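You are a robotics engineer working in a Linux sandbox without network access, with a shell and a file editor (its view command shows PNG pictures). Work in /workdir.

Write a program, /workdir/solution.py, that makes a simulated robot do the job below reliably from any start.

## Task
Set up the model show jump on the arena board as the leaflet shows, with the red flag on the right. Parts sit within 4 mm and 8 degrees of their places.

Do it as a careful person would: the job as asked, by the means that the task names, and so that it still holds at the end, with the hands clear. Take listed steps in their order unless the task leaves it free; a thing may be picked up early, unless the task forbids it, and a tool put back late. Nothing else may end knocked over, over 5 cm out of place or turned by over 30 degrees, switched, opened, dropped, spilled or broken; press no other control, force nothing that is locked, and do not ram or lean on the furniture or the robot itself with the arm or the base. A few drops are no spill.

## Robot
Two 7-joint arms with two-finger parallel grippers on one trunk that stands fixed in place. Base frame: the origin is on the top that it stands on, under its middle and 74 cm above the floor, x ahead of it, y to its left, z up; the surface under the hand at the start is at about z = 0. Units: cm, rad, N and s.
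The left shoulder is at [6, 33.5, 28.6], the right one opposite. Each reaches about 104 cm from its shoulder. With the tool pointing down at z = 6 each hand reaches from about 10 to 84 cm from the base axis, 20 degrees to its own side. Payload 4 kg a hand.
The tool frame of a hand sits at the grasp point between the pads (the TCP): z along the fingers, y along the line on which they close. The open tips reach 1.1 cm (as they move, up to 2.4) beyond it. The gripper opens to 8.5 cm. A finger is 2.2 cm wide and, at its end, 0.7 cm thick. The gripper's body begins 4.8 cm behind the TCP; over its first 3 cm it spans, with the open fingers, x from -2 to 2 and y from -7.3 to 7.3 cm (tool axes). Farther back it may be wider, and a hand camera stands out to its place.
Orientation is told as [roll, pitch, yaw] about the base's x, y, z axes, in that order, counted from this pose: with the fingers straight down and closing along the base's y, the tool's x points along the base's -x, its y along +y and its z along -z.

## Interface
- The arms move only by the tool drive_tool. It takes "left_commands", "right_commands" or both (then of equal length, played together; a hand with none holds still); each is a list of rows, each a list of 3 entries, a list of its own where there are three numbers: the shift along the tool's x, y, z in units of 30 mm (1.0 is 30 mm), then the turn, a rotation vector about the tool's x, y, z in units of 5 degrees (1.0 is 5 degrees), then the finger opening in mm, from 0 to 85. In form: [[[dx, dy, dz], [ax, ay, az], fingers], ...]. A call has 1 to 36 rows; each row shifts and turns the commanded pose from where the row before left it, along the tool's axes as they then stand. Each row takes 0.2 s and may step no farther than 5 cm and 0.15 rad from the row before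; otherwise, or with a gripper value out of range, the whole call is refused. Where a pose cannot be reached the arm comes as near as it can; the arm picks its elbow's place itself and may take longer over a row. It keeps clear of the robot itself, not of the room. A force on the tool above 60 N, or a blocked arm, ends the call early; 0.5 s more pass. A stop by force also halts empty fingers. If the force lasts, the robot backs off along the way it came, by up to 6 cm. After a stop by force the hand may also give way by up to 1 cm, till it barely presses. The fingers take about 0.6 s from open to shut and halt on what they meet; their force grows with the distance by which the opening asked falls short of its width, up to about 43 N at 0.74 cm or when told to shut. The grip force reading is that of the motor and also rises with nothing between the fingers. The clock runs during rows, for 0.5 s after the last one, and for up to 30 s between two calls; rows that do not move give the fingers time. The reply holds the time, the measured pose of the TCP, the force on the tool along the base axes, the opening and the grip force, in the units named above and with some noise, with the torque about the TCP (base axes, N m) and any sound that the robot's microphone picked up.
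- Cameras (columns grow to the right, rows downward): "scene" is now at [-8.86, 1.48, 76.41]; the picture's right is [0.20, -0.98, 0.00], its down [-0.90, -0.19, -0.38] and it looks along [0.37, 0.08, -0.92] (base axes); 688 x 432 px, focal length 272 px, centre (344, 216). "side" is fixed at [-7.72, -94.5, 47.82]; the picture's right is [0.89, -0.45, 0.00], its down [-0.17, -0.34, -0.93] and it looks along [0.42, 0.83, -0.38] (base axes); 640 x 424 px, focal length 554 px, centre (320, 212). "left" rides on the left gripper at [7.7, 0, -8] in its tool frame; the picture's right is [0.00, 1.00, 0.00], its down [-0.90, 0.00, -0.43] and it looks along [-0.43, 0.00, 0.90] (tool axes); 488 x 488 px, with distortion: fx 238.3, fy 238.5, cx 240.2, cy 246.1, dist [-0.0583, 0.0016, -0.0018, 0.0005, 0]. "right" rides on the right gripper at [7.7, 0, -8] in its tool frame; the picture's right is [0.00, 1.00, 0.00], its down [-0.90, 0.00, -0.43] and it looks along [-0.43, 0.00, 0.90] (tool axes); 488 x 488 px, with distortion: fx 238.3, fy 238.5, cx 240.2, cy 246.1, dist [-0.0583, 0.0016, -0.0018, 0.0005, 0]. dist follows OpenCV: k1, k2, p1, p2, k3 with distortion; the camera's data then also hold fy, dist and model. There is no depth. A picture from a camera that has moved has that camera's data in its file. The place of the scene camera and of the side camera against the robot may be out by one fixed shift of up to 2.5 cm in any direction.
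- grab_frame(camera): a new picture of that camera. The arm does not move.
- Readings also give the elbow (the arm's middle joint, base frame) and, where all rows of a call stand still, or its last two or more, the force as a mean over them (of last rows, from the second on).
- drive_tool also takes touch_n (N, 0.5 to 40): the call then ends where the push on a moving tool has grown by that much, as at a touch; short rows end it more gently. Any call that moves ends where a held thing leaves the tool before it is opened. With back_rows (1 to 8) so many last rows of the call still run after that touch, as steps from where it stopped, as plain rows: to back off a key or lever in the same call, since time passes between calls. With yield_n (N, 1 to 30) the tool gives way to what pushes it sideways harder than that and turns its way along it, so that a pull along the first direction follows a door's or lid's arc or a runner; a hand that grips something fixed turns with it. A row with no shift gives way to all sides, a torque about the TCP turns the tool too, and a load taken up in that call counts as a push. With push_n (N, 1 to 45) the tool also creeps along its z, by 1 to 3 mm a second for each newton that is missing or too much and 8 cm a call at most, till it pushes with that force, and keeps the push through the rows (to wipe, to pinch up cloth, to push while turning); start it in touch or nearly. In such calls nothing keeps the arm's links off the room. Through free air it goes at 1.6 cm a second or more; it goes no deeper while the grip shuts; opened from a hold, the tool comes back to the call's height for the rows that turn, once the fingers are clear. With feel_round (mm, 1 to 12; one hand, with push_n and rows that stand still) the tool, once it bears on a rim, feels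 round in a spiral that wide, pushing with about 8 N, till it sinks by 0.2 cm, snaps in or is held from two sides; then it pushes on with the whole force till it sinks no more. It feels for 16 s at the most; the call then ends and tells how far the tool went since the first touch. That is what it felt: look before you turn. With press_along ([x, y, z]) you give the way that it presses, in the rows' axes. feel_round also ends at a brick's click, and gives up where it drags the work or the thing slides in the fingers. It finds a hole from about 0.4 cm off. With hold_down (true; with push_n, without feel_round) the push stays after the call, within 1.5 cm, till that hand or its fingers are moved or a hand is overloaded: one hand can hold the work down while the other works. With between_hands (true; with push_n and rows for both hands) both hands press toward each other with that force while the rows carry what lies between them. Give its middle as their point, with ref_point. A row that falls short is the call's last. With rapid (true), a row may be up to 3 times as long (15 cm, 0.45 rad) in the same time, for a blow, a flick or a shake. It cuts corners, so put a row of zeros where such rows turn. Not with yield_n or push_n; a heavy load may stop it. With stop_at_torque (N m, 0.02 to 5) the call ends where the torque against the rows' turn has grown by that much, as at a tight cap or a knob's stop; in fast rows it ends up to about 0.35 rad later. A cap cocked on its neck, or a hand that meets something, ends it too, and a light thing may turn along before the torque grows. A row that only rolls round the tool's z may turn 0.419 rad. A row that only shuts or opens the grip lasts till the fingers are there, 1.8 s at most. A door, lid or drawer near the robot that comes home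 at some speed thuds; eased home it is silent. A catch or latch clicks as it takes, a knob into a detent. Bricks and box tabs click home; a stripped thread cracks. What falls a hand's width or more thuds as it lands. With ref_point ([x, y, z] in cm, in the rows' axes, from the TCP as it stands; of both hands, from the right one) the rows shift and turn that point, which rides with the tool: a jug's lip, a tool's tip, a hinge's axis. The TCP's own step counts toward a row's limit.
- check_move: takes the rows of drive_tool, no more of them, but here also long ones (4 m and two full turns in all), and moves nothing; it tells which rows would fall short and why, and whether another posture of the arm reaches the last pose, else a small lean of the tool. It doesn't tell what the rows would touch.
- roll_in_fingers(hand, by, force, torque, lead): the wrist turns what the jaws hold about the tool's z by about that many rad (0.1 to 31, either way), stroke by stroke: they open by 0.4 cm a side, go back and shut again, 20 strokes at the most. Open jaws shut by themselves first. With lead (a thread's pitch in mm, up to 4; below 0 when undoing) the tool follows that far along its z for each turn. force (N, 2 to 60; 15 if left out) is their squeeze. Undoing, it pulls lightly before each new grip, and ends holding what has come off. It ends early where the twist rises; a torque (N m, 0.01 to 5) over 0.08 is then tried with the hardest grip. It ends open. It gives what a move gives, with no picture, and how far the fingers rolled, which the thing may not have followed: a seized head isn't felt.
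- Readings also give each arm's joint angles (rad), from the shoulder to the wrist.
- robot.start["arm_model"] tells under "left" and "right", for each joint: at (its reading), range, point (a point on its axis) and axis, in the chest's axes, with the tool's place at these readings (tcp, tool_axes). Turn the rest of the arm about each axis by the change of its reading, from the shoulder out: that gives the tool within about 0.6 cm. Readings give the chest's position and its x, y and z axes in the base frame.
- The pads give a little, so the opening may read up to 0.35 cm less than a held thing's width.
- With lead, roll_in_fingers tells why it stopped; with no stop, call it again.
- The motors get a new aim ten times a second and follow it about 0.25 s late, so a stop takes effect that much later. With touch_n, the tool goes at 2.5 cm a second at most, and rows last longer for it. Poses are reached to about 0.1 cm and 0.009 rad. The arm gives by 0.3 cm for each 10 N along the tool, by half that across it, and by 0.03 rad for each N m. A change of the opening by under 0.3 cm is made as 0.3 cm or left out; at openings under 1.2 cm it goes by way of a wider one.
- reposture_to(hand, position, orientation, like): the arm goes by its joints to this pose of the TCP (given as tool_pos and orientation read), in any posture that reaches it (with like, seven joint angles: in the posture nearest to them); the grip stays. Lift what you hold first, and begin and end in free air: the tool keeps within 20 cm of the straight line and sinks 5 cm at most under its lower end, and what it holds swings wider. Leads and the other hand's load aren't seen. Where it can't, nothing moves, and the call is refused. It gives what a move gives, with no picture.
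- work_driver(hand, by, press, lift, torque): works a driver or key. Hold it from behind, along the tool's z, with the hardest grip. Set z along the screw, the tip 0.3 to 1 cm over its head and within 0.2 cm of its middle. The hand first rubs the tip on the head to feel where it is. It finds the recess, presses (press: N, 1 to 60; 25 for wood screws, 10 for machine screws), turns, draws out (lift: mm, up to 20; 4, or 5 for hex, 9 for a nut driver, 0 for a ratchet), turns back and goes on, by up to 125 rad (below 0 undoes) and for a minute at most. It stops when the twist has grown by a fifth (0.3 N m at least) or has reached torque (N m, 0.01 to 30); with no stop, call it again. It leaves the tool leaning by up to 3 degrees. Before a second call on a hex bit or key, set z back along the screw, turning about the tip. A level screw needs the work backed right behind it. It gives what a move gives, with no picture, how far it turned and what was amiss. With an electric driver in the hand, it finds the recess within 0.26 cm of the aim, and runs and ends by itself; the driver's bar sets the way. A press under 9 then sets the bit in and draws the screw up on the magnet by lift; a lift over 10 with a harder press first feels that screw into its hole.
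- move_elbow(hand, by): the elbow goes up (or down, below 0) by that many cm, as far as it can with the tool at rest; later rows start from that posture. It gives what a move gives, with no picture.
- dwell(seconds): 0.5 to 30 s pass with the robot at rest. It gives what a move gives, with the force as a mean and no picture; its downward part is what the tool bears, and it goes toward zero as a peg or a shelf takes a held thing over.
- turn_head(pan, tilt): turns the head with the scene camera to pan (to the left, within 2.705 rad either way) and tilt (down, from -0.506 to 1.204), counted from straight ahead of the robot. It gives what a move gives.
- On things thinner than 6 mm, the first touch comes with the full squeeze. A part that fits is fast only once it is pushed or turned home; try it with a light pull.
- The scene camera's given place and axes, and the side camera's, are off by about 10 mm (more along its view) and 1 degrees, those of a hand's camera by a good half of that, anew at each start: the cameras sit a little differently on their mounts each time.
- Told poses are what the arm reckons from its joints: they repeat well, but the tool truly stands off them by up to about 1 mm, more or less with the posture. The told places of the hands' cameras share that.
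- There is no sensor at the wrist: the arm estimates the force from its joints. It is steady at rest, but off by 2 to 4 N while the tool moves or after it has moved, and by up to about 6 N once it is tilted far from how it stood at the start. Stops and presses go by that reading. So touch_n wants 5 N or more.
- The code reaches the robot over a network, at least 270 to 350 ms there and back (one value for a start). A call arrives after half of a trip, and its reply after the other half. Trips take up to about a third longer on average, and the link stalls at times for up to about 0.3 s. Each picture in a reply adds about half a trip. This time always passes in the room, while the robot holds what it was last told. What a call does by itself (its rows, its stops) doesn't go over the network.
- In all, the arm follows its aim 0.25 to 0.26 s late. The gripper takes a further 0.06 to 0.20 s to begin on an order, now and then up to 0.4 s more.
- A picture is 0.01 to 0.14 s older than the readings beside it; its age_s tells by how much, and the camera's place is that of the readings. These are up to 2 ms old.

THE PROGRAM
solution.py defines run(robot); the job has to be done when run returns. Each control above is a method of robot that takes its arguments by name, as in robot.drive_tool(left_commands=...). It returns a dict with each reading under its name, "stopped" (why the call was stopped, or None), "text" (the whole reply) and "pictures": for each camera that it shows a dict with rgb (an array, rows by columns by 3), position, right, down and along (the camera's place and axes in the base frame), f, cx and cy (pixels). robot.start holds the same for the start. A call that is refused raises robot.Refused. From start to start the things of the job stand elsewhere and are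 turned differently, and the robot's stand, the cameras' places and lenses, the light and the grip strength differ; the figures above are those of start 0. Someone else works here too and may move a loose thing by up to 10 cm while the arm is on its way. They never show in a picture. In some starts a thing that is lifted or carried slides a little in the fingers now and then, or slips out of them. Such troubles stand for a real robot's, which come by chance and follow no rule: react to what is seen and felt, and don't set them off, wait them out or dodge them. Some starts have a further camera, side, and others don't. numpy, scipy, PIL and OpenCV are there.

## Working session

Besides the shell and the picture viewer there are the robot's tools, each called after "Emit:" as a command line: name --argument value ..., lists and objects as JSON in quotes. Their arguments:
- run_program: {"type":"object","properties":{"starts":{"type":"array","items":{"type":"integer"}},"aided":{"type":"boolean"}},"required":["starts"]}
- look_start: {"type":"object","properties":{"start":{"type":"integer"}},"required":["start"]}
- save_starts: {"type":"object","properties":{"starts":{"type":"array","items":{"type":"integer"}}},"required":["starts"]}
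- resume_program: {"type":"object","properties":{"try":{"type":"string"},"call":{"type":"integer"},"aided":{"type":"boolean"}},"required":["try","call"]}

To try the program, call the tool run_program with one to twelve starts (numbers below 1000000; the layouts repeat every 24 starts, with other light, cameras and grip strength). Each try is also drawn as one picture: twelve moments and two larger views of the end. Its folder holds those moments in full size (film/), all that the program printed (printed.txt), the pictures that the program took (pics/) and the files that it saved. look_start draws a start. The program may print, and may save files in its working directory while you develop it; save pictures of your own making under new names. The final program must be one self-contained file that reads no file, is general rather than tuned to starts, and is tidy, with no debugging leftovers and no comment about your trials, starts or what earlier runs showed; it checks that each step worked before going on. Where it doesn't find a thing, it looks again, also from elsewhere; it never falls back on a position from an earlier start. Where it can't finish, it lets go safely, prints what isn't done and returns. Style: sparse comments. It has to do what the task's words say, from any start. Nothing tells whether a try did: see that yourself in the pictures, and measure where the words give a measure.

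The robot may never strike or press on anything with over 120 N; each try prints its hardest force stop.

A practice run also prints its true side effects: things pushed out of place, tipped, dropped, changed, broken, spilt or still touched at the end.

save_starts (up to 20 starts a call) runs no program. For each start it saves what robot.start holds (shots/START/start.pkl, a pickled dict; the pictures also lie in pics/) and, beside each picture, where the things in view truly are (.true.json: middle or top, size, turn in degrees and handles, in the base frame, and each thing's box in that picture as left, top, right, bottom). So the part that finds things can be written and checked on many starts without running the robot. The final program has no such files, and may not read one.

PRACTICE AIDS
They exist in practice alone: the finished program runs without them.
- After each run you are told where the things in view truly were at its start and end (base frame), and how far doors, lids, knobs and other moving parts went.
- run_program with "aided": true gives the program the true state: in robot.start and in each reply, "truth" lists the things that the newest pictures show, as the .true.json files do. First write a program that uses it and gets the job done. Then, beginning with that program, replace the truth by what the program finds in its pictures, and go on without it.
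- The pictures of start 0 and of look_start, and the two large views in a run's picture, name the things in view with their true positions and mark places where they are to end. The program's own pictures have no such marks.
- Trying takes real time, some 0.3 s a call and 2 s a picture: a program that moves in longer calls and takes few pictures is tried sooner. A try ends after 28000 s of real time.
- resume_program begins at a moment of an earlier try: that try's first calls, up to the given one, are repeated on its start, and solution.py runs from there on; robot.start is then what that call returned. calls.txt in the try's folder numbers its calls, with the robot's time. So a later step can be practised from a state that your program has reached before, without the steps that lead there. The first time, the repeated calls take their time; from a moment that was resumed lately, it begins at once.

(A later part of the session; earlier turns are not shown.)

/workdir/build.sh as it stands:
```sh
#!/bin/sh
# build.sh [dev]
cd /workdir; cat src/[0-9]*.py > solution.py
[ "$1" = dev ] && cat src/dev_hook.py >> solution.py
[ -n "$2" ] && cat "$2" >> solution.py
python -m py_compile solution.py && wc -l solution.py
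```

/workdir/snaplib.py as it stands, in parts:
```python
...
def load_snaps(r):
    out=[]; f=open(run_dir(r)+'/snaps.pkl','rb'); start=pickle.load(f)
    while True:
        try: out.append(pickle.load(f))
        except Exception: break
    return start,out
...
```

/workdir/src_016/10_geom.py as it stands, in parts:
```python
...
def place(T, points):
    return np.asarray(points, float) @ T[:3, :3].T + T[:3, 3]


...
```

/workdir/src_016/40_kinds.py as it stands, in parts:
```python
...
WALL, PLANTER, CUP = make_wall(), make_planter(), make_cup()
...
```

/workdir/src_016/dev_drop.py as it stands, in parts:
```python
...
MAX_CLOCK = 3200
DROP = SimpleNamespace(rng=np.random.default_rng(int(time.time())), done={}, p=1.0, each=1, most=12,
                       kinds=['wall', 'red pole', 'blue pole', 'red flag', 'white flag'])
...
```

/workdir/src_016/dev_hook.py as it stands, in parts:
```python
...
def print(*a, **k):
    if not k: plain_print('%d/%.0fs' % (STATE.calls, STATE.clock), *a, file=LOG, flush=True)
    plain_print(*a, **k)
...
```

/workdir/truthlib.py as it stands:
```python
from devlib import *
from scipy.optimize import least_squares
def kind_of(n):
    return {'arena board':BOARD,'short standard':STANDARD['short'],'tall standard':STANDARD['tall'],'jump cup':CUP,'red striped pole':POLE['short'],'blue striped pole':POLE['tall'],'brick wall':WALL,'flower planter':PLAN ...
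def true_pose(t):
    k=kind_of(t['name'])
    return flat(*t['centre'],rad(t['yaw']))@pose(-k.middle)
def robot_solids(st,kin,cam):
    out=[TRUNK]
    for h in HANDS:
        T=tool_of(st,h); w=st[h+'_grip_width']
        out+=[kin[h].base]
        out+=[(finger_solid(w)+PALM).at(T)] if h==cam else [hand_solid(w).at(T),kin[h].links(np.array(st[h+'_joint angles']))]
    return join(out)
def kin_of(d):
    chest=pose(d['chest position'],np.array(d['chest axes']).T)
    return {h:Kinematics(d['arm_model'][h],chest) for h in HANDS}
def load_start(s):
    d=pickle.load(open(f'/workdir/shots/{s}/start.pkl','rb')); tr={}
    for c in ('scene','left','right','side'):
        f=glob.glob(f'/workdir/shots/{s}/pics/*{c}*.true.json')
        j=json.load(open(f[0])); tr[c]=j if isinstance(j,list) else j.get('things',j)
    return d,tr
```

View /workdir/runs/022_start6/film.png

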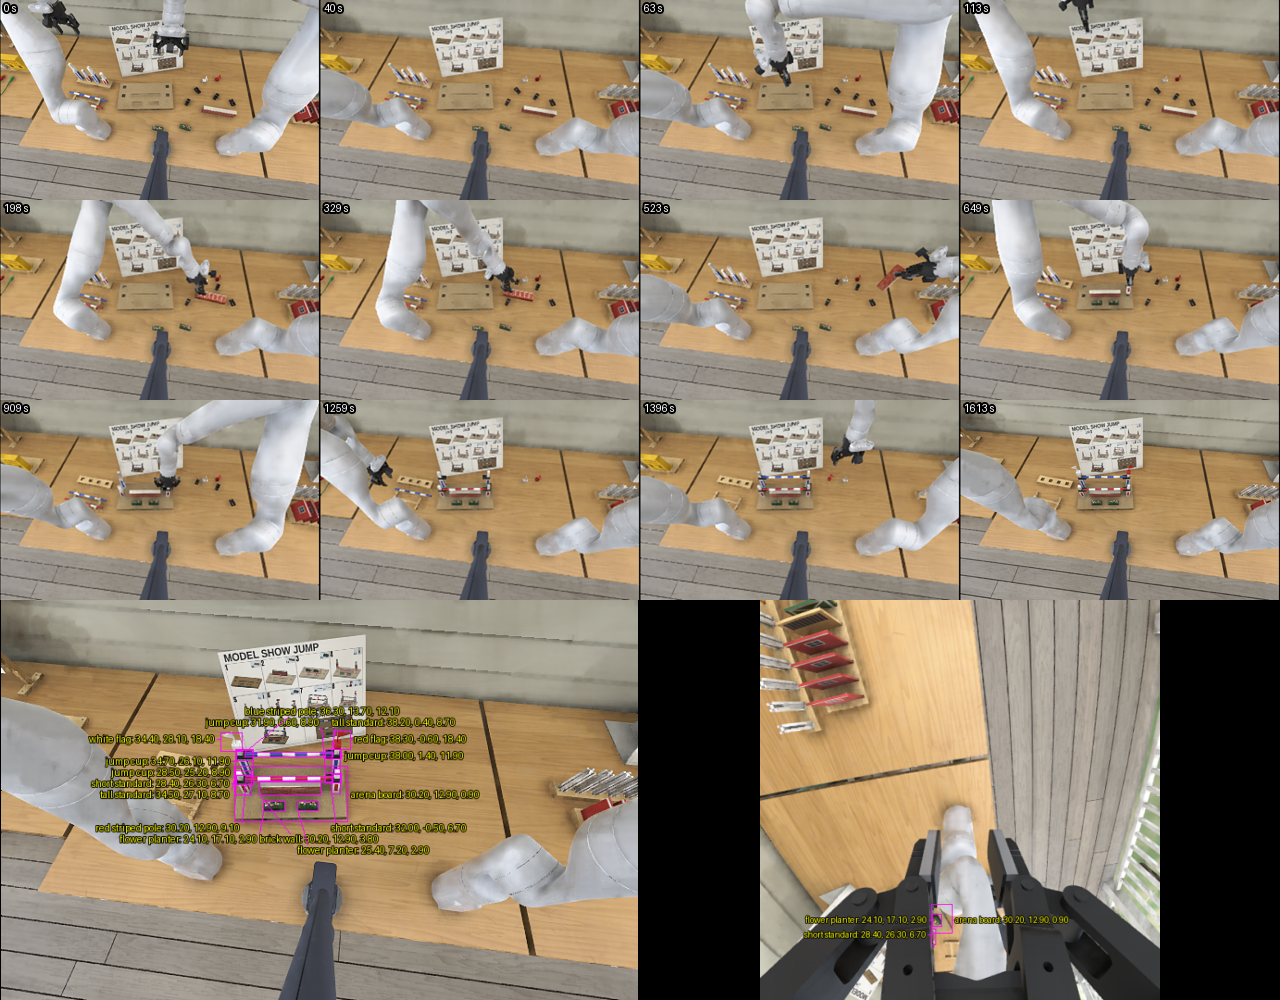

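```bash
cd /workdir && export OMP_NUM_THREADS=1 && python - <<'E'
from snaplib import *
start,S=load_snaps('runs/022_start6')
for i,sn in enumerate(S[:40]):
    w=[t for t in sn['truth'] or [] if 'wall' in t['name']]
    b=[l for l in sn['loose'] if l[0]=='wall']
    if i>14: print(i,sn['call'],sn['where'][-2:],[(np.round(t.get('centre',0),1).tolist(),t.get('yaw')) for t in w],[place(l[1],WALL.middle).round(1).tolist() for l in b])
E
cat h15.py
```

```text
15 48 ['examine', 'look_from'] [([34.0, -26.7, 1.1], -98.0)] [[34.1, -26.1, 1.2]]
16 50 ['examine', 'look_from'] [([34.0, -26.7, 1.1], -98.0)] [[34.1, -26.1, 1.2]]
17 52 ['<module>', 'approach'] [([34.0, -26.7, 1.1], -98.0)] [[34.1, -26.7, 1.2]]
18 56 ['take', 'study'] [([34.9, -19.3, 1.1], -97.0)] [[34.0, -26.6, 1.1]]
19 60 ['<module>', 'approach'] [([34.9, -19.4, 1.1], -97.0)] [[34.0, -26.6, 1.1]]
20 62 ['examine', 'look_from'] [([34.9, -19.4, 1.1], -97.0)] [[35.1, -17.1, 1.2]]
21 64 ['examine', 'look_from'] [([34.9, -19.4, 1.1], -97.0)] [[35.1, -17.1, 1.2]]
22 66 ['examine', 'look_from'] [([34.9, -19.4, 1.1], -97.0)] [[35.1, -17.1, 1.2]]
23 68 ['<module>', 'approach'] [([34.9, -19.4, 1.1], -97.0)] [[35.0, -19.3, 1.2]]
24 72 ['take', 'study'] [([34.9, -19.4, 1.1], -97.0)] [[34.9, -19.2, 1.1]]
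25 76 ['<module>', 'approach'] [([34.9, -19.4, 1.1], -97.0)] [[34.9, -19.2, 1.1]]
26 80 ['take', 'study'] [([35.0, -19.4, 1.1], -97.0)] [[34.9, -19.3, 1.1]]
27 83 ['<module>', 'put_down'] [([41.9, -42.0, 13.0], 123.0)] []
28 88 ['<module>', 'put_down'] [([42.0, -42.0, 9.0], -135.0)] [[42.0, -42.0, 9.0]]
29 90 ['examine', 'look_from'] [([42.0, -42.0, 9.0], -135.0)] [[42.2, -42.3, 9.0]]
30 94 ['examine', 'look_from'] [([42.0, -42.0, 9.0], -135.0)] [[42.2, -42.3, 9.0]]
31 96 ['examine', 'look_from'] [([42.0, -42.0, 9.0], -135.0)] [[42.2, -42.3, 9.0]]
32 98 ['<module>', 'approach'] [([42.0, -42.0, 9.0], -135.0)] [[42.0, -42.1, 9.0]]
33 102 ['take', 'study'] [([42.0, -42.0, 9.0], -45.0)] [[42.1, -42.0, 9.0]]
34 105 ['fit_in', 'sight_slot'] [([30.1, 12.7, 7.2], 98.0)] []
35 107 ['poise', 'sight_slot'] [([30.1, 13.0, 5.2], 98.0)] []
36 109 ['fit_in', 'sight_slot'] [([30.2, 12.9, 3.8], 98.0)] []
37 113 ['<module>', 'fit_in'] [([30.2, 12.9, 3.8], 98.0)] []
38 117 ['<module>', 'approach'] [([30.2, 12.9, 3.8], 98.0)] []
39 121 ['take', 'study'] [([30.2, 12.9, 3.8], 98.0)] []
from snaplib import *
# usage: h15.py run idx... -> whole pictures with the things believed before the picture
d=sys.argv[1]; d=int(d) if d.isdigit() else d; start,S=load_snaps(d); ims=[]
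for i in map(int,sys.argv[2:]):
    job,arm,v=restore(start,S[i]); w=job.world
    items=[(t.kind.shape,t.T,(0,0,255) if t.doubt else (0,255,255)) for t in w.loose]
    if arm and arm.load: items.append((arm.load.kind.shape,arm.tool@arm.hold,(255,255,0)))
    im=overlay(v,items,centre=v.size/2,half=v.size[0]/2,size=488)
    cv2.putText(im,'%d call %d'%(i,S[i]['call']),(4,14),0,.5,(0,0,255)); ims.append(im)
sheet(ims,4)
```

```bash
cd /workdir && sed -i "s/p=1.0, each=1, most=12/p=0.6, each=1, most=12/; s/kinds=\[.*\])/kinds=['planter', 'short standard', 'tall standard', 'cup'])/" src/dev_drop.py && sed -n 4,7p src/dev_drop.py && ./build.sh dev src/dev_drop.py
```

```text
MAX_CLOCK = 3200
DROP = SimpleNamespace(rng=np.random.default_rng(int(time.time())), done={}, p=0.6, each=1, most=12,
                       kinds=['planter', 'short standard', 'tall standard', 'cup'])
plain_call = Arm.call
2457 solution.py
```

Emit:
run_program --starts '[53,55,56,58]' --aided true

```text
start 53: the program ran to its end; ended at 1113 s after 424 calls; force stops 0; side effects: none; picture: runs/023_start53/film.png
truly, at the start (base frame, cm): arena board middle [32.7, 17.8, 0.9], turned -99.0 degrees; short standard middle [39.1, 55.0, 6.6], turned -65.0 degrees; jump cup middle [49.3, 0.4, 0.8], turned -105.0 degrees; short standard middle [43.9, 44.9, 6.6], turned -65.0 degrees; jump cup middle [47.9, 7.4, 0.8], turned -94.0 degrees; red striped pole middle [15.7, 49.3, 1.8], turned -71.0 degrees; tall standard middle [36.7, 60.1, 8.6], turned -65.0 degrees; jump cup middle [5.5, -8.8, 0.8], turned -126.0 degrees; tall standard middle [41.5, 49.9, 8.6], turned -65.0 degrees; jump cup middle [38.0, -25.9, 0.8], turned -113.0 degrees; blue striped pole middle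 [20.4, 51.0, 1.8], turned -71.0 degrees; brick wall middle [18.6, -8.0, 2.5], turned 147.0 degrees; flower planter middle [22.2, -26.6, 1.6], turned 158.0 degrees; white flag middle [61.7, -2.9, 3.0], turned -14.0 degrees; flower planter middle [30.8, -12.2, 1.6], turned -68.0 degrees; red flag middle [47.1, -16.8, 3.0], turned 93.0 degrees
truly, at the end (base frame, cm): arena board middle [32.7, 17.8, 0.9], turned -99.0 degrees; short standard middle [34.9, 31.1, 6.7], turned 81.0 degrees; jump cup middle [40.8, 29.1, 11.9], turned -98.0 degrees; short standard middle [30.5, 4.4, 6.7], turned -99.0 degrees; jump cup middle [36.8, 4.5, 11.9], turned 81.0 degrees; red striped pole middle [32.7, 17.8, 9.1], turned -100.0 degrees; tall standard middle [36.6, 3.5, 8.7], turned -99.0 degrees; jump cup middle [34.7, 30.1, 8.9], turned -99.0 degrees; tall standard middle [41.0, 30.1, 8.7], turned -9.0 degrees; jump cup middle [30.6, 5.5, 8.9], turned 81.0 degrees; blue striped pole middle [38.8, 16.7, 12.1], turned -99.0 degrees; brick wall middle [32.7, 17.8, 3.8], turned -99.0 degrees; flower planter middle [28.1, 23.6, 2.9], turned 81.0 degrees; white flag middle [41.2, 31.1, 18.4], turned 81.0 degrees; flower planter middle [26.5, 13.7, 2.9], turned -99.0 degrees; red flag middle [36.4, 2.5, 18.4], turned -99.0 degrees
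Trying again: the short standard slipped out of the fingers.
Trying again: the tall standard slipped out of the fingers.
Trying again: the cup slipped out of the fingers.
The jump is set up.
sim 1113 s, real 1081 s, 140 pictures

start 55: the program ran to its end; ended at 2286 s after 690 calls; force stops 0; side effects: none; picture: runs/023_start55/film.png
truly, at the start (base frame, cm): arena board middle [30.9, 12.3, 0.9], turned -95.0 degrees; short standard middle [40.9, 46.0, 6.6], turned -81.0 degrees; jump cup middle [12.0, 18.4, 0.8], turned 148.0 degrees; short standard middle [42.6, 34.9, 6.6], turned -81.0 degrees; jump cup middle [43.8, -15.1, 0.8], turned -92.0 degrees; red striped pole middle [21.5, 45.2, 1.8], turned -82.0 degrees; tall standard middle [40.1, 51.5, 8.6], turned -81.0 degrees; jump cup middle [49.2, -25.5, 0.8], turned -77.0 degrees; tall standard middle [41.7, 40.5, 8.6], turned -81.0 degrees; jump cup middle [21.6, -9.9, 0.8], turned -33.0 degrees; blue striped pole middle [26.4, 45.9, 1.8], turned -82.0 degrees; brick wall middle [24.7, -17.9, 2.5], turned 0.0 degrees; flower planter middle [25.8, -38.1, 1.6], turned 34.0 degrees; white flag middle [43.9, -9.0, 3.0], turned -40.0 degrees; flower planter middle [38.9, -22.0, 1.6], turned 80.0 degrees; red flag middle [51.2, -9.4, 3.0], turned -16.0 degrees
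truly, at the end (base frame, cm): arena board middle [30.9, 12.3, 0.9], turned -95.0 degrees; short standard middle [29.6, -1.1, 6.7], turned 175.0 degrees; jump cup middle [29.7, -0.1, 8.9], turned 85.0 degrees; short standard middle [32.2, 25.7, 6.7], turned -96.0 degrees; jump cup middle [35.9, -0.7, 11.9], turned 85.0 degrees; red striped pole middle [30.9, 12.3, 9.1], turned 84.0 degrees; tall standard middle [38.3, 25.1, 8.7], turned -95.0 degrees; jump cup middle [32.1, 24.7, 8.9], turned -96.0 degrees; tall standard middle [35.8, -1.7, 8.7], turned 85.0 degrees; jump cup middle [38.2, 24.1, 11.9], turned -95.0 degrees; blue striped pole middle [37.1, 11.7, 12.1], turned -95.0 degrees; brick wall middle [30.9, 12.3, 3.8], turned -96.0 degrees; flower planter middle [24.9, 7.8, 2.9], turned -95.0 degrees; white flag middle [38.5, 26.1, 18.4], turned 85.0 degrees; flower planter middle [25.9, 17.8, 2.9], turned 85.0 degrees; red flag middle [35.7, -2.7, 18.4], turned -95.0 degrees
Trying again: the wall slipped out of the fingers.
Trying again: the planter slipped out of the fingers.
Trying again: the short standard slipped out of the fingers.
Trying again: the tall standard slipped out of the fingers.
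Trying again: the cup slipped out of the fingers.
Trying again: the cup slipped out of the fingers.
Trying again: no clear way for the right arm.
Trying again: the cup slipped out of the fingers.
Trying again: the cup slipped out of the fingers.
Trying again: no clear way for the right arm.
The jump is set up.
sim 2286 s, real 2885 s, 231 pictures

start 56: the program ran to its end; ended at 2843 s after 751 calls; force stops 0; side effects: none; picture: runs/023_start56/film.png
truly, at the start (base frame, cm): arena board middle [23.5, 6.9, 0.9], turned -99.0 degrees; short standard middle [41.2, 37.1, 6.6], turned -91.0 degrees; jump cup middle [37.3, -26.1, 0.8], turned -73.0 degrees; short standard middle [41.1, 25.9, 6.6], turned -91.0 degrees; jump cup middle [37.3, -36.4, 0.8], turned -7.0 degrees; red striped pole middle [23.9, 46.4, 1.8], turned -110.0 degrees; tall standard middle [41.2, 42.7, 8.6], turned -91.0 degrees; jump cup middle [42.9, -12.4, 0.8], turned 22.0 degrees; tall standard middle [41.1, 31.5, 8.6], turned -91.0 degrees; jump cup middle [50.6, -22.8, 0.8], turned -33.0 degrees; blue striped pole middle [28.5, 44.7, 1.8], turned -110.0 degrees; brick wall middle [58.3, -16.3, 2.5], turned -5.0 degrees; flower planter middle [43.8, -0.1, 1.6], turned 149.0 degrees; white flag middle [49.9, -7.2, 3.0], turned -115.0 degrees; flower planter middle [25.0, -15.9, 1.6], turned -41.0 degrees; red flag middle [46.1, -31.1, 3.0], turned 163.0 degrees
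truly, at the end (base frame, cm): arena board middle [23.8, 7.0, 0.9], turned -100.0 degrees; short standard middle [26.0, 20.3, 6.7], turned 170.0 degrees; jump cup middle [21.7, -5.3, 8.9], turned 80.0 degrees; short standard middle [21.5, -6.3, 6.7], turned -100.0 degrees; jump cup middle [25.9, 19.3, 8.9], turned -100.0 degrees; red striped pole middle [23.8, 7.0, 9.1], turned -100.0 degrees; tall standard middle [27.6, -7.3, 8.7], turned -100.0 degrees; jump cup middle [32.0, 18.2, 11.9], turned -99.0 degrees; tall standard middle [32.1, 19.3, 8.7], turned -99.0 degrees; jump cup middle [27.8, -6.3, 11.9], turned 80.0 degrees; blue striped pole middle [29.9, 5.9, 12.1], turned -100.0 degrees; brick wall middle [23.8, 7.0, 3.8], turned 80.0 degrees; flower planter middle [19.2, 12.8, 2.9], turned -100.0 degrees; white flag middle [32.3, 20.2, 18.4], turned 81.0 degrees; flower planter middle [17.6, 2.9, 2.9], turned -100.0 degrees; red flag middle [27.5, -8.3, 18.4], turned -100.0 degrees
Trying again: the planter slipped out of the fingers.
Trying again: the fingers missed the planter.
Trying again: the fingers missed the planter.
Trying again: the tall standard slipped out of the fingers.
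Trying again: the cup slipped out of the fingers.
Trying again: the cup slipped out of the fingers.
Trying again: the cup wasn't seen well enough to take.
Trying again: the cup wasn't seen well enough to take.
The jump is set up.
sim 2842 s, real 3203 s, 230 pictures

start 58: the program ran to its end; ended at 2473 s after 740 calls; force stops 0; side effects: none; picture: runs/023_start58/film.png
truly, at the start (base frame, cm): arena board middle [32.8, 23.0, 0.9], turned -92.0 degrees; short standard middle [47.7, 48.0, 6.6], turned -90.0 degrees; jump cup middle [40.5, -21.8, 0.8], turned -160.0 degrees; short standard middle [47.6, 36.8, 6.6], turned -90.0 degrees; jump cup middle [37.9, -1.6, 0.8], turned -121.0 degrees; red striped pole middle [23.8, 54.9, 1.8], turned -57.0 degrees; tall standard middle [47.7, 53.6, 8.6], turned -90.0 degrees; jump cup middle [38.3, -28.0, 0.8], turned 58.0 degrees; tall standard middle [47.6, 42.4, 8.6], turned -90.0 degrees; jump cup middle [17.7, -14.5, 0.8], turned 42.0 degrees; blue striped pole middle [28.0, 57.6, 1.8], turned -57.0 degrees; brick wall middle [11.8, -11.2, 2.5], turned 89.0 degrees; flower planter middle [28.4, -4.0, 1.6], turned 69.0 degrees; white flag middle [35.0, -10.0, 3.0], turned 45.0 degrees; flower planter middle [12.1, 12.0, 1.6], turned -160.0 degrees; red flag middle [46.7, -1.9, 3.0], turned 36.0 degrees
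truly, at the end (base frame, cm): arena board middle [32.9, 23.0, 0.9], turned -92.0 degrees; short standard middle [32.4, 9.5, 6.7], turned -92.0 degrees; jump cup middle [38.7, 10.3, 11.9], turned 88.0 degrees; short standard middle [33.4, 36.4, 6.7], turned 178.0 degrees; jump cup middle [33.4, 35.4, 8.9], turned -92.0 degrees; red striped pole middle [32.9, 23.0, 9.1], turned -92.0 degrees; tall standard middle [38.6, 9.3, 8.7], turned 88.0 degrees; jump cup middle [39.5, 35.2, 11.9], turned -92.0 degrees; tall standard middle [39.6, 36.2, 8.7], turned 88.0 degrees; jump cup middle [32.4, 10.5, 8.9], turned 88.0 degrees; blue striped pole middle [39.1, 22.8, 12.1], turned -92.0 degrees; brick wall middle [32.9, 23.0, 3.8], turned 88.0 degrees; flower planter middle [27.2, 18.2, 2.9], turned 88.0 degrees; white flag middle [39.6, 37.2, 18.4], turned 88.0 degrees; flower planter middle [27.6, 28.1, 2.9], turned -92.0 degrees; red flag middle [38.6, 8.3, 18.4], turned -92.0 degrees
Trying again: the planter slipped out of the fingers.
Trying again: the short standard slipped out of the fingers.
Trying again: the tall standard slipped out of the fingers.
Trying again: the cup slipped out of the fingers.
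Trying again: the cup slipped out of the fingers.
Trying again: the cup wasn't seen well enough to take.
The jump is set up.
sim 2473 s, real 2555 s, 245 pictures
```

```bash
cd /workdir; awk '/DROP cup/{f=1} f{print}' runs/023_start56/log.txt | grep "DROP\|Trying\|choose\|triang\|drag\|standing_off" | cut -c1-190 | head -90
```

```text
291/831s DROP cup row 9 of 13
292/835s Trying again: the cup slipped out of the fingers.
305/884s triangulate ('cup', '[ 53.02 -11.16   1.03] y-27.8 t90.0', 'up 0.00', [0.71, 0.76, 0.78], 'lead 0.55') (2.9s)
305/884s choose ('cup', '[ 36.42 -36.13   0.  ] y-6.6 t0.0', 'right', 'w', 4.29, '[ 37.47 -36.26   2.45] y-96.6 t0.0', 'the cup on the right tall standard', 'cost 0.7') (0.2s)
309/903s choose ('cup', '[ 36.19 -36.17   0.  ] y-6.8 t0.0', 'right', 'w', 4.29, '[ 37.23 -36.3    2.45] y-96.8 t0.0', 'the cup on the right tall standard', 'cost -0.4') (0.2s)
314/916s DROP cup row 3 of 15
315/920s Trying again: the cup slipped out of the fingers.
326/946s triangulate ('cup', '[ 35.35 -34.51   0.14] y14.4 t0.0', 'up 1.00', [0.79, 0.77, 0.78], 'lead 0.40') (3.0s)
334/967s triangulate ('cup', '[ 35.34 -34.51   0.1 ] y14.4 t0.0', 'up 1.00', [0.78, 0.79, 0.8, 0.79], 'lead 0.55') (4.0s)
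334/967s choose ('cup', '[ 49.79 -22.15   0.  ] y-33.3 t0.0', 'right', 'w', 4.29, '[ 50.67 -22.73   2.45] y-123.3 t0.0', 'the cup on the right tall standard', 'cost 0.4') (0.2s)
337/983s choose ('cup', '[ 49.76 -22.1    0.  ] y-33.5 t0.0', 'right', 'w', 4.29, '[ 50.64 -22.69   2.45] y-123.5 t0.0', 'the cup on the right tall standard', 'cost -0.4') (0.2s)
348/1014s standing_off above -0.07 beside 0.10 (0.0s)
352/1020s choose ('cup', '[ 36.92 -24.95   0.  ] y-72.5 t0.1', 'right', 'w', 4.29, '[ 37.23 -25.95   2.45] y17.5 t0.0', 'the cup on the right short standard', 'cost 0.3') (0.1s)
354/1024s choose ('cup', '[ 36.96 -25.05   0.  ] y-72.8 t0.1', 'right', 'w', 4.29, '[ 37.27 -26.06   2.45] y17.2 t0.1', 'the cup on the right short standard', 'cost -0.4') (0.2s)
365/1056s standing_off above 0.15 beside 0.02 (0.0s)
369/1062s choose ('cup', '[ 35.23 -34.57   0.  ] y12.7 t0.0', 'right', 'w', 4.29, '[ 36.26 -34.34   2.45] y102.7 t0.0', 'the cup on the left short standard', 'cost 0.9') (0.1s)
371/1068s choose ('cup', '[ 35.35 -34.57   0.  ] y13.7 t0.0', 'right', 'w', 4.29, '[ 36.37 -34.32   2.45] y103.7 t0.0', 'the cup on the left short standard', 'cost 0.1') (0.1s)
382/1099s standing_off above -0.06 beside 0.07 (0.0s)
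386/1105s choose ('cup', '[ 52.97 -11.05   1.09] y-27.4 t90.0', 'right', 'w', 4.29, '[ 53.23 -12.84   2.71] y-117.4 t24.0', 'STAGE', 'cost 9.1') (22.9s)
388/1134s choose ('cup', '[ 52.97 -11.06   1.09] y-28.1 t90.0', 'right', 'w', 4.29, '[ 52.64 -13.92   2.5 ] y61.9 t53.0', 'STAGE', 'cost 8.3') (1.5s)
396/1158s choose ('cup', '[ 54.08 -13.65   1.09] y151.4 t90.0', 'right', 'w', 4.29, '[ 53.37 -12.74   2.7 ] y61.4 t12.0', 'STAGE', 'cost 9.0') (23.4s)
398/1188s choose ('cup', '[ 52.96 -11.21   1.09] y-28.3 t89.9', 'right', 'w', 4.29, '[ 53.35 -12.71   2.71] y61.7 t12.0', 'STAGE', 'cost 8.9') (22.6s)
422/1271s triangulate ('cup', '[38.22 -7.35  1.07] y134.7 t90.0', 'up 0.00', [0.84, 0.82, 0.8], 'lead 0.32') (2.6s)
424/1277s triangulate ('cup', '[38.22 -7.34  1.1 ] y134.7 t90.0', 'up 0.00', [0.85, 0.83, 0.79, 0.82], 'lead 0.42') (3.3s)
424/1277s choose ('cup', '[38.22 -7.34  1.1 ] y134.7 t90.0', 'left', 'w', 4.29, '[39.38 -4.71  2.51] y-135.3 t53.0', 'the cup on the left tall standard', 'cost 6.0') (0.9s)
428/1297s choose ('cup', '[38.33 -7.29  1.09] y135.6 t90.0', 'left', 'w', 4.29, '[39.45 -4.64  2.5 ] y-134.4 t53.0', 'the cup on the left tall standard', 'cost 4.6') (0.2s)
430/1304s choose ('cup', '[38.33 -7.29  1.09] y135.6 t90.0', 'left', 'w', 4.29, '[39.45 -4.64  2.5 ] y-134.4 t53.0', 'the cup on the left tall standard', 'cost 5.5') (0.9s)
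432/1310s choose ('cup', '[39.29 -6.32  1.09] y135.5 t90.0', 'left', 'w', 4.29, '[37.98 -6.15  2.74] y45.5 t0.0', 'STAGE', 'cost 8.4') (25.0s)
434/1345s choose ('cup', '[37.74 -4.83  1.09] y-41.3 t90.0', 'left', 'w', 4.29, '[38.   -6.13  2.74] y48.7 t0.0', 'STAGE', 'cost 6.8') (22.1s)
436/1371s choose ('cup', '[37.74 -4.83  1.09] y-41.3 t90.0', 'left', 'w', 4.29, '[38.   -6.13  2.74] y48.7 t0.0', 'STAGE', 'cost 7.6') (22.6s)
438/1397s choose ('cup', '[37.92 -4.72  1.09] y-45.6 t90.0', 'left', 'w', 4.29, '[38.09 -6.04  2.74] y44.4 t0.0', 'STAGE', 'cost 6.9') (19.2s)
456/1459s triangulate ('cup', '[41.09 10.82  1.11] y-0.9 t90.0', 'up 0.00', [0.8, 0.77, 0.81], 'lead 0.11') (2.7s)
459/1473s triangulate ('cup', '[41.08 10.81  1.1 ] y-0.8 t90.0', 'up 0.00', [0.8, 0.77, 0.82, 0.81], 'lead 0.18') (3.6s)
461/1485s triangulate ('cup', '[41.08 10.82  1.08] y-0.8 t90.0', 'up 0.00', [0.8, 0.76, 0.81, 0.81, 0.79], 'lead 0.55') (4.7s)
461/1485s choose ('cup', '[41.08 10.82  1.08] y-0.8 t90.0', 'left', 'w', 4.29, '[42.12 10.    2.73] y89.2 t0.0', 'STAGE', 'cost 7.5') (43.7s)
463/1519s choose ('cup', '[41.01 10.76  1.09] y0.0 t90.0', 'left', 'w', 4.29, '[42.07  9.96  2.74] y90.0 t0.0', 'STAGE', 'cost 6.8') (33.2s)
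482/1595s triangulate ('cup', '[38.25 -7.44  1.12] y135.2 t90.0', 'up 0.00', [0.86, 0.83, 0.89], 'lead 0.20') (2.6s)
485/1609s triangulate ('cup', '[38.22 -7.44  1.08] y134.9 t90.0', 'up 0.00', [0.87, 0.83, 0.88, 0.81], 'lead 0.35') (3.7s)
488/1622s triangulate ('cup', '[39.31 -6.31  1.01] y139.0 t90.0', 'up 0.00', [0.77, 0.84, 0.79, 0.81, 0.83], 'lead 0.13') (4.3s)
488/1622s choose ('cup', '[39.31 -6.31  1.01] y139.0 t90.0', 'left', 'w', 4.29, '[37.99 -6.22  2.66] y49.0 t0.0', 'STAGE', 'cost 8.4') (26.2s)
490/1655s choose ('cup', '[37.93 -4.88  1.09] y-47.8 t90.0', 'left', 'w', 4.29, '[38.04 -6.2   2.74] y42.2 t0.0', 'STAGE', 'cost 6.9') (23.5s)
494/1687s choose ('cup', '[37.93 -4.88  1.09] y-47.8 t90.0', 'left', 'w', 4.29, '[38.04 -6.2   2.74] y42.2 t0.0', 'STAGE', 'cost 7.7') (26.3s)
496/1718s choose ('cup', '[37.89 -4.88  1.09] y-47.7 t90.0', 'left', 'w', 4.29, '[38.01 -6.2   2.74] y42.3 t0.0', 'STAGE', 'cost 6.8') (22.7s)
514/1782s triangulate ('cup', '[40.88 10.67  1.03] y2.6 t90.0', 'up 0.00', [0.78, 0.83, 0.85], 'lead 0.31') (2.7s)
516/1788s triangulate ('cup', '[40.88 10.67  1.04] y2.0 t90.0', 'up 0.00', [0.79, 0.82, 0.83, 0.78], 'lead 0.40') (3.8s)
516/1788s choose ('cup', '[40.88 10.67  1.04] y2.0 t90.0', 'right', 'w', 4.29, '[42.03  8.03  2.46] y92.0 t53.0', 'STAGE', 'cost 7.9') (2.1s)
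522/1816s choose ('cup', '[40.96  9.24  1.09] y2.7 t90.0', 'left', 'w', 4.29, '[41.89 11.96  2.5 ] y-87.3 t53.0', 'STAGE', 'cost 7.9') (1.0s)
527/1839s choose ('cup', '[40.87 10.74  1.09] y1.7 t90.0', 'left', 'w', 4.29, '[41.95  9.97  2.74] y-88.3 t0.0', 'STAGE', 'cost 7.2') (39.2s)
529/1874s choose ('cup', '[40.89 10.65  1.09] y2.2 t90.0', 'right', 'w', 4.29, '[42.05  8.02  2.5 ] y92.3 t53.0', 'STAGE', 'cost 7.7') (1.7s)
533/1895s choose ('cup', '[41.    9.16  1.09] y5.2 t90.0', 'right', 'w', 4.29, '[41.98 10.05  2.74] y95.2 t0.0', 'STAGE', 'cost 9.1') (39.2s)
535/1930s choose ('cup', '[40.93 10.64  1.09] y1.8 t90.0', 'right', 'w', 4.29, '[42.01  9.87  2.74] y91.8 t0.0', 'STAGE', 'cost 7.6') (38.5s)
537/1966s choose ('cup', '[40.93 10.64  1.09] y1.8 t90.0', 'right', 'w', 4.29, '[42.01  9.87  2.74] y-88.2 t0.0', 'STAGE', 'cost 7.8') (38.8s)
541/2005s choose ('cup', '[42.99  9.06  1.09] y-179.0 t90.0', 'right', 'w', 4.29, '[41.92  9.84  2.74] y-89.0 t0.1', 'STAGE', 'cost 7.6') (34.6s)
543/2038s choose ('cup', '[42.99  9.06  1.09] y-179.0 t90.0', 'right', 'w', 4.29, '[41.92  9.84  2.74] y91.0 t0.1', 'STAGE', 'cost 8.0') (34.9s)
545/2075s choose ('cup', '[40.94 10.61  1.09] y1.8 t90.0', 'right', 'w', 4.29, '[42.08  7.97  2.51] y91.8 t53.0', 'STAGE', 'cost 7.4') (2.0s)
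547/2086s Trying again: the cup wasn't seen well enough to take.
547/2086s choose ('cup', '[40.97  9.1   1.09] y5.7 t89.9', 'right', 'w', 4.29, '[41.94 10.    2.74] y95.7 t0.1', 'STAGE', 'cost 9.1') (37.5s)
549/2121s choose ('cup', '[41.01  9.04  1.09] y5.6 t89.9', 'right', 'w', 4.29, '[41.98  9.94  2.74] y95.6 t0.1', 'STAGE', 'cost 8.3') (39.8s)
551/2156s choose ('cup', '[43.01  9.13  1.09] y-177.7 t89.9', 'left', 'w', 4.29, '[41.85 11.76  2.5 ] y-87.8 t53.0', 'the cup on the left tall standard', 'cost 6.3') (0.8s)
555/2176s choose ('cup', '[40.89 10.75  1.09] y2.0 t90.0', 'right', 'w', 4.29, '[42.03  8.11  2.51] y92.0 t53.0', 'STAGE', 'cost 7.7') (1.7s)
566/2206s choose ('cup', '[41.03  9.19  1.09] y5.0 t89.9', 'right', 'w', 4.29, '[42.01 10.08  2.74] y95.0 t0.1', 'STAGE', 'cost 9.1') (37.6s)
568/2242s choose ('cup', '[40.95 10.65  1.09] y1.6 t89.9', 'right', 'w', 4.29, '[42.08  8.    2.51] y91.7 t53.0', 'STAGE', 'cost 7.4') (1.9s)
570/2249s choose ('cup', '[41.01  9.24  1.09] y3.1 t89.9', 'left', 'w', 4.29, '[41.92 11.97  2.51] y-87.0 t53.0', 'STAGE', 'cost 8.0') (0.9s)
580/2277s choose ('cup', '[40.89 10.72  1.09] y1.6 t89.9', 'left', 'w', 4.29, '[42.01  8.07  2.51] y91.7 t53.0', 'the cup on the left tall standard', 'cost 7.5') (1.6s)
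590/2304s choose ('cup', '[40.93  9.15  1.09] y2.0 t89.9', 'left', 'w', 4.29, '[41.88 11.87  2.51] y-88.1 t53.0', 'STAGE', 'cost 7.5') (0.9s)
601/2331s choose ('cup', '[40.9  10.73  1.1 ] y1.5 t89.9', 'left', 'w', 4.29, '[42.02  8.08  2.51] y91.6 t53.0', 'the cup on the left tall standard', 'cost 7.5') (1.4s)
611/2357s Trying again: the cup wasn't seen well enough to take.
611/2357s choose ('cup', '[40.96  9.01  1.09] y5.7 t89.9', 'left', 'w', 4.29, '[41.92  9.91  2.75] y95.7 t0.1', 'STAGE', 'cost 8.6') (36.4s)
613/2391s choose ('cup', '[40.98  9.1   1.09] y5.3 t89.9', 'left', 'w', 4.29, '[41.95  9.99  2.75] y95.3 t0.1', 'STAGE', 'cost 7.8') (38.6s)
631/2462s triangulate ('cup', '[37.98 -4.74  1.1 ] y-47.6 t90.0', 'up 0.00', [0.88, 0.83, 0.75], 'lead 0.51') (2.8s)
631/2462s choose ('cup', '[37.98 -4.74  1.1 ] y-47.6 t90.0', 'left', 'w', 4.29, '[38.1  -6.06  2.75] y42.4 t0.0', 'STAGE', 'cost 7.7') (23.8s)
633/2497s choose ('cup', '[37.95 -4.81  1.09] y-47.9 t90.0', 'left', 'w', 4.29, '[38.06 -6.12  2.74] y42.1 t0.0', 'STAGE', 'cost 6.8') (21.5s)
651/2560s triangulate ('cup', '[43.1   9.29  1.03] y-179.3 t90.0', 'up 0.00', [0.81, 0.83, 0.8], 'lead 0.40') (2.8s)
651/2560s choose ('cup', '[43.1   9.29  1.03] y-179.3 t90.0', 'left', 'w', 4.29, '[42.04 10.07  2.68] y90.7 t0.0', 'STAGE', 'cost 7.3') (34.4s)
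653/2594s choose ('cup', '[43.07  9.23  1.09] y-179.2 t90.0', 'left', 'w', 4.29, '[41.98 11.89  2.51] y-89.2 t53.0', 'the cup on the left tall standard', 'cost 5.9') (0.8s)
656/2605s choose ('cup', '[43.07  9.38  1.09] y-179.0 t90.0', 'left', 'w', 4.29, '[41.97 12.03  2.5 ] y-89.0 t53.0', 'the cup on the left tall standard', 'cost 4.9') (0.2s)
667/2638s standing_off above -0.00 beside 0.04 (0.0s)
671/2643s choose ('red pole', '[23.88 46.47  1.77] y69.7 t0.0', 'left', 'w', 1.2, '[24.   46.79  3.4 ] y69.7 t12.0', 'the red pole', 'cost 1.9') (0.2s)
673/2648s choose ('red pole', '[23.85 46.48  1.75] y69.6 t0.0', 'left', 'w', 1.2, '[23.97 46.81  3.37] y69.6 t12.0', 'the red pole', 'cost 1.1') (0.2s)
684/2677s standing_off above 0.13 beside 0.07 (0.0s)
688/2683s choose ('blue pole', '[28.55 44.75  1.77] y69.7 t0.0', 'left', 'w', 1.2, '[28.55 44.75  3.44] y69.7 t0.0', 'the blue pole', 'cost 1.6') (0.2s)
690/2689s choose ('blue pole', '[28.44 44.76  1.77] y69.7 t0.0', 'left', 'w', 1.2, '[28.44 44.76  3.43] y69.7 t0.0', 'the blue pole', 'cost 0.9') (0.2s)
701/2717s standing_off above 0.20 beside 0.10 (0.0s)
705/2724s choose ('red flag', '[ 47.19 -31.32   0.  ] y163.4 t0.0', 'right', 'w', 2.09, '[ 47.19 -31.32   2.7 ] y-16.6 t0.0', 'the red flag', 'cost 0.9') (0.1s)
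708/2736s choose ('red flag', '[ 47.  -31.3   0. ] y163.0 t0.0', 'right', 'w', 2.09, '[ 47.  -31.3   2.7] y-17.0 t0.0', 'the red flag', 'cost -0.4') (0.1s)
722/2766s standing_off above -0.03 beside 0.06 (0.0s)
726/2772s choose ('white flag', '[50.39 -6.23  0.01] y-114.3 t0.3', 'left', 'w', 2.09, '[50.38 -6.23  2.7 ] y65.7 t0.2', 'the white flag', 'cost 1.1') (0.1s)
729/2787s choose ('white flag', '[50.35 -6.24  0.01] y-114.6 t0.2', 'left', 'w', 2.09, '[50.35 -6.24  2.7 ] y65.4 t0.1', 'the white flag', 'cost -0.1') (0.0s)
744/2824s standing_off above 0.08 beside 0.02 (0.0s)
```

```bash
cd /workdir && export OMP_NUM_THREADS=1 && cat h13.py; python - <<'E'
from snaplib import *
start,S=load_snaps('runs/023_start56')
for i,sn in enumerate(S):
    if 385<sn['call']<668:
        w=[t for t in sn['truth'] or [] if 'cup' in t['name'] and t['centre'][2]<8.5 or 'cup' in t['name'] and t['centre'][2]>12.5]
        b=[(l,ld) for l,ld in zip(sn['loose'],sn['leads']) if l[0]=='cup']
        print(i,sn['call'],sn['where'][-1],[(np.round(t.get('centre',0),1).tolist(),t.get('yaw')) for t in w],[(l[1][:3,0].round(1).tolist(),l[1][:3,2].round(1).tolist(),round(float(ld),2)) for l,ld in b])
print(w or [t for t in S[150]['truth'] if 'cup' in t['name']][:1])
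E
```

```text
from snaplib import *
# usage: h13.py run x y z half idx... -> crops round a point, with the things believed after that picture
d=sys.argv[1]; d=int(d) if d.isdigit() else d; p=np.array([float(a) for a in sys.argv[2:5]]); half=float(sys.argv[5]); idx=[int(a) for a in sys.argv[6:]]
start,S=load_snaps(d); ims=[]
for i in idx:
    job,arm,v=restore(start,S[i])
    nx=S[min(i+1,len(S)-1)]
    items=[(KINDS[k].shape,T,(0,0,255) if dd else (0,255,255)) for k,T,e,dd in nx['loose'] if np.linalg.norm(T[:3,3]-p)<half+8]
    im=overlay(v,items,centre=v.project(p),half=half*v.f[0]/np.linalg.norm(p-v.eye),size=400)
    cv2.putText(im,'%d call %d'%(i,S[i]['call']),(4,14),0,.5,(0,0,255)); ims.append(im)
sheet(ims,4)
120 386 fit_in [([53.5, -12.4, 1.1], -27.0)] [([0.9, -0.5, 0.0], [-0.5, -0.9, 0.0], 0.38)]
121 388 approach [([53.5, -12.4, 1.1], -27.0)] [([0.9, -0.5, 0.0], [-0.5, -0.9, 0.0], 0.38)]
122 396 approach [([53.5, -12.4, 1.1], -27.0)] [([0.9, -0.5, 0.0], [-0.5, -0.9, 0.0], 0.27)]
123 398 approach [([53.5, -12.4, 1.1], -27.0)] [([-0.9, 0.5, -0.0], [0.5, 0.9, 0.0], 0.0)]
124 402 study [([53.5, -12.5, 1.1], -28.0)] [([0.9, -0.5, 0.0], [-0.5, -0.9, -0.0], 0.45)]
125 411 put_down [([38.1, -6.0, 5.1], 135.0)] []
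126 416 put_down [([38.0, -6.1, 1.1], 135.0)] [([-0.7, 0.7, 0.0], [0.7, 0.7, 0.0], 1.0)]
127 418 look_from [([38.0, -6.1, 1.1], 135.0)] [([-0.7, 0.7, 0.0], [0.7, 0.7, -0.0], 1.0)]
128 420 look_from [([38.0, -6.1, 1.1], 135.0)] [([-0.7, 0.7, 0.0], [0.7, 0.7, -0.0], 1.0)]
129 422 look_from [([38.0, -6.1, 1.1], 135.0)] [([-0.7, 0.7, 0.0], [0.7, 0.7, -0.0], 1.0)]
130 424 look_from [([38.0, -6.1, 1.1], 135.0)] [([-0.7, 0.7, 0.0], [0.7, 0.7, -0.0], 1.0)]
131 428 approach [([38.0, -6.1, 1.1], 135.0)] [([-0.7, 0.7, -0.0], [0.7, 0.7, 0.0], 0.42)]
132 430 look_from [([38.0, -6.1, 1.1], 135.0)] [([-0.7, 0.7, -0.0], [0.7, 0.7, 0.0], 0.17)]
133 432 approach [([38.0, -6.1, 1.1], 135.0)] [([-0.7, 0.7, -0.0], [0.7, 0.7, 0.0], 0.22)]
134 434 approach [([38.0, -6.1, 1.1], 135.0)] [([-0.7, 0.7, 0.0], [-0.7, -0.7, -0.0], 0.03)]
135 436 look_from [([38.0, -6.1, 1.1], 135.0)] [([0.8, -0.7, 0.0], [-0.7, -0.8, -0.0], 0.09)]
136 438 approach [([38.0, -6.1, 1.1], 135.0)] [([0.8, -0.7, 0.0], [-0.7, -0.8, -0.0], 0.04)]
137 442 study [([38.0, -6.1, 1.1], 135.0)] [([0.7, -0.7, 0.0], [-0.7, -0.7, 0.0], 0.22)]
138 445 put_down [([41.9, 10.0, 5.1], 0.0)] []
139 450 put_down [([42.1, 9.9, 1.1], 0.0)] [([-1.0, 0.0, 0.0], [0.0, 1.0, 0.0], 1.0)]
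140 452 look_from [([42.1, 9.9, 1.1], 0.0)] [([-1.0, -0.0, -0.0], [-0.0, 1.0, -0.0], 1.0)]
141 454 look_from [([42.1, 9.9, 1.1], 0.0)] [([-1.0, -0.0, -0.0], [-0.0, 1.0, -0.0], 1.0)]
142 456 look_from [([42.1, 9.9, 1.1], 0.0)] [([-1.0, -0.0, -0.0], [-0.0, 1.0, -0.0], 1.0)]
143 459 look_from [([42.1, 9.9, 1.1], 0.0)] [([-1.0, -0.0, -0.0], [-0.0, 1.0, -0.0], 1.0)]
144 461 look_from [([42.1, 9.9, 1.1], 0.0)] [([-1.0, -0.0, -0.0], [-0.0, 1.0, -0.0], 1.0)]
145 463 approach [([42.1, 9.9, 1.1], 0.0)] [([1.0, -0.0, 0.0], [-0.0, -1.0, 0.0], 0.55)]
146 467 study [([42.1, 9.9, 1.1], 0.0)] [([1.0, 0.0, 0.0], [0.0, -1.0, -0.0], 0.76)]
147 471 put_down [([38.0, -6.0, 5.1], 135.0)] []
148 476 put_down [([38.0, -6.2, 1.1], 135.0)] [([-0.7, 0.7, 0.0], [0.7, 0.7, 0.0], 1.0)]
149 478 look_from [([38.0, -6.2, 1.1], 135.0)] [([-0.7, 0.7, 0.0], [0.7, 0.7, 0.0], 1.0)]
150 480 look_from [([38.0, -6.2, 1.1], 135.0)] [([-0.7, 0.7, 0.0], [0.7, 0.7, 0.0], 1.0)]
151 482 look_from [([38.0, -6.2, 1.1], 135.0)] [([-0.7, 0.7, 0.0], [0.7, 0.7, 0.0], 1.0)]
152 485 look_from [([38.0, -6.2, 1.1], 135.0)] [([-0.7, 0.7, 0.0], [0.7, 0.7, 0.0], 1.0)]
153 488 look_from [([38.0, -6.2, 1.1], 135.0)] [([-0.7, 0.7, 0.0], [0.7, 0.7, 0.0], 1.0)]
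154 490 approach [([38.0, -6.2, 1.1], 135.0)] [([-0.8, 0.7, 0.0], [-0.7, -0.8, 0.0], 0.13)]
155 494 look_from [([38.0, -6.2, 1.1], 135.0)] [([0.7, -0.7, 0.0], [-0.7, -0.7, -0.0], 0.07)]
156 496 approach [([38.0, -6.2, 1.1], 135.0)] [([0.7, -0.7, 0.0], [-0.7, -0.7, -0.0], 0.03)]
157 500 study [([38.0, -6.2, 1.1], 135.0)] [([0.7, -0.7, 0.0], [-0.7, -0.7, -0.0], 0.27)]
158 503 put_down [([41.9, 9.9, 5.0], 3.0)] []
159 508 put_down [([42.0, 9.8, 1.1], 2.0)] [([-1.0, 0.0, 0.0], [0.0, 1.0, 0.0], 1.0)]
160 510 look_from [([42.0, 9.8, 1.1], 2.0)] [([-1.0, -0.0, -0.0], [-0.0, 1.0, -0.0], 0.98)]
161 512 look_from [([42.0, 9.8, 1.1], 2.0)] [([-1.0, -0.0, -0.0], [-0.0, 1.0, -0.0], 0.98)]
162 514 look_from [([42.0, 9.8, 1.1], 2.0)] [([-1.0, -0.0, -0.0], [-0.0, 1.0, -0.0], 0.98)]
163 516 look_from [([42.0, 9.8, 1.1], 2.0)] [([-1.0, -0.0, -0.0], [-0.0, 1.0, -0.0], 0.98)]
164 522 approach [([42.0, 9.8, 1.1], 2.0)] [([1.0, 0.0, 0.0], [0.0, -1.0, 0.0], 0.4)]
165 527 approach [([42.0, 9.8, 1.1], 2.0)] [([1.0, 0.0, 0.0], [-0.0, 1.0, -0.0], 0.03)]
166 529 approach [([42.0, 9.8, 1.1], 2.0)] [([1.0, 0.0, 0.0], [0.0, -1.0, -0.0], 0.23)]
167 533 approach [([42.0, 9.8, 1.1], 2.0)] [([1.0, 0.0, 0.0], [0.0, -1.0, -0.0], 0.14)]
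168 535 approach [([42.0, 9.8, 1.1], 2.0)] [([1.0, 0.1, 0.0], [-0.1, 1.0, 0.0], 0.28)]
169 537 look_from [([42.0, 9.8, 1.1], 2.0)] [([1.0, 0.0, 0.0], [0.0, -1.0, -0.0], 0.06)]
170 541 approach [([42.0, 9.8, 1.1], 2.0)] [([1.0, 0.0, 0.0], [0.0, -1.0, -0.0], 0.14)]
171 543 look_from [([42.0, 9.8, 1.1], 2.0)] [([-1.0, -0.0, -0.0], [-0.0, 1.0, 0.0], 0.1)]
172 545 approach [([42.0, 9.8, 1.1], 2.0)] [([-1.0, -0.0, -0.0], [-0.0, 1.0, 0.0], 0.1)]
173 547 approach [([42.0, 9.8, 1.1], 2.0)] [([1.0, 0.0, 0.0], [0.0, -1.0, -0.0], 0.21)]
174 549 approach [([42.0, 9.8, 1.1], 2.0)] [([1.0, 0.1, 0.0], [-0.1, 1.0, 0.0], 0.38)]
175 551 look_from [([42.0, 9.8, 1.1], 2.0)] [([1.0, 0.1, 0.0], [-0.1, 1.0, 0.0], 0.03)]
176 555 approach [([42.0, 9.8, 1.1], 2.0)] [([-1.0, -0.0, -0.0], [-0.0, 1.0, 0.0], 0.01)]
177 566 approach [([42.0, 9.8, 1.1], 2.0)] [([1.0, 0.0, 0.0], [0.0, -1.0, -0.0], 0.39)]
178 568 approach [([42.0, 9.8, 1.1], 2.0)] [([1.0, 0.1, 0.0], [-0.1, 1.0, 0.0], 0.25)]
179 570 approach [([42.0, 9.8, 1.1], 2.0)] [([1.0, 0.0, 0.0], [0.0, -1.0, -0.0], 0.03)]
180 580 approach [([42.0, 9.8, 1.1], 2.0)] [([1.0, 0.1, 0.0], [-0.1, 1.0, 0.0], 0.3)]
181 590 approach [([42.0, 9.8, 1.1], 2.0)] [([1.0, 0.0, 0.0], [0.0, -1.0, -0.0], 0.11)]
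182 601 approach [([42.0, 9.8, 1.1], 2.0)] [([1.0, 0.0, 0.0], [-0.0, 1.0, 0.0], 0.28)]
183 611 approach [([42.0, 9.8, 1.1], 2.0)] [([1.0, 0.0, 0.0], [0.0, -1.0, -0.0], 0.09)]
184 613 approach [([42.0, 9.8, 1.1], 2.0)] [([1.0, 0.1, 0.0], [-0.1, 1.0, 0.0], 0.52)]
185 617 study [([42.0, 9.8, 1.1], 3.0)] [([1.0, 0.1, 0.0], [-0.1, 1.0, 0.0], 0.25)]
186 620 put_down [([37.9, -6.1, 5.0], -47.0)] []
187 625 put_down [([38.0, -6.1, 1.1], -47.0)] [([0.7, -0.7, 0.0], [0.7, 0.7, 0.0], 1.0)]
188 627 look_from [([38.0, -6.1, 1.1], -47.0)] [([0.7, -0.7, -0.0], [0.7, 0.7, 0.0], 0.67)]
189 629 look_from [([38.0, -6.1, 1.1], -47.0)] [([0.7, -0.7, -0.0], [0.7, 0.7, 0.0], 0.67)]
190 631 look_from [([38.0, -6.1, 1.1], -47.0)] [([0.7, -0.7, -0.0], [0.7, 0.7, 0.0], 0.67)]
191 633 approach [([38.0, -6.1, 1.1], -47.0)] [([0.7, -0.7, 0.0], [-0.7, -0.7, 0.0], 0.51)]
192 637 study [([38.0, -6.2, 1.1], -48.0)] [([0.7, -0.7, 0.0], [-0.7, -0.7, -0.0], 0.54)]
193 640 put_down [([41.9, 9.9, 5.0], -179.0)] []
194 645 put_down [([42.0, 9.9, 1.1], -179.0)] [([-1.0, 0.0, 0.0], [0.0, 1.0, 0.0], 1.0)]
195 647 look_from [([42.0, 9.9, 1.1], -179.0)] [([-1.0, -0.0, 0.0], [-0.0, 1.0, -0.0], 1.0)]
196 649 look_from [([42.0, 9.9, 1.1], -179.0)] [([-1.0, -0.0, 0.0], [-0.0, 1.0, -0.0], 1.0)]
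197 651 look_from [([42.0, 9.9, 1.1], -179.0)] [([-1.0, -0.0, 0.0], [-0.0, 1.0, -0.0], 1.0)]
198 653 approach [([42.0, 9.9, 1.1], -179.0)] [([-1.0, -0.0, 0.0], [-0.0, 1.0, 0.0], 0.4)]
199 656 approach [([42.0, 9.9, 1.1], -179.0)] [([-1.0, -0.0, 0.0], [-0.0, 1.0, 0.0], 0.42)]
200 660 study [([42.1, 9.9, 1.1], -179.0)] [([-1.0, -0.0, 0.0], [-0.0, 1.0, 0.0], 0.33)]
201 663 sight_slot [([32.0, 18.2, 20.4], -100.0)] []
202 665 sight_slot [([32.0, 18.3, 18.5], -100.0)] []
203 667 sight_slot [] []
[{'name': 'jump cup', 'centre': [21.7, -5.3, 8.9], 'size': [4.3, 2.2, 1.6], 'yaw': 80.0, 'tilt': 0, 'foot_top_z': [8.1, 9.7]}]
```

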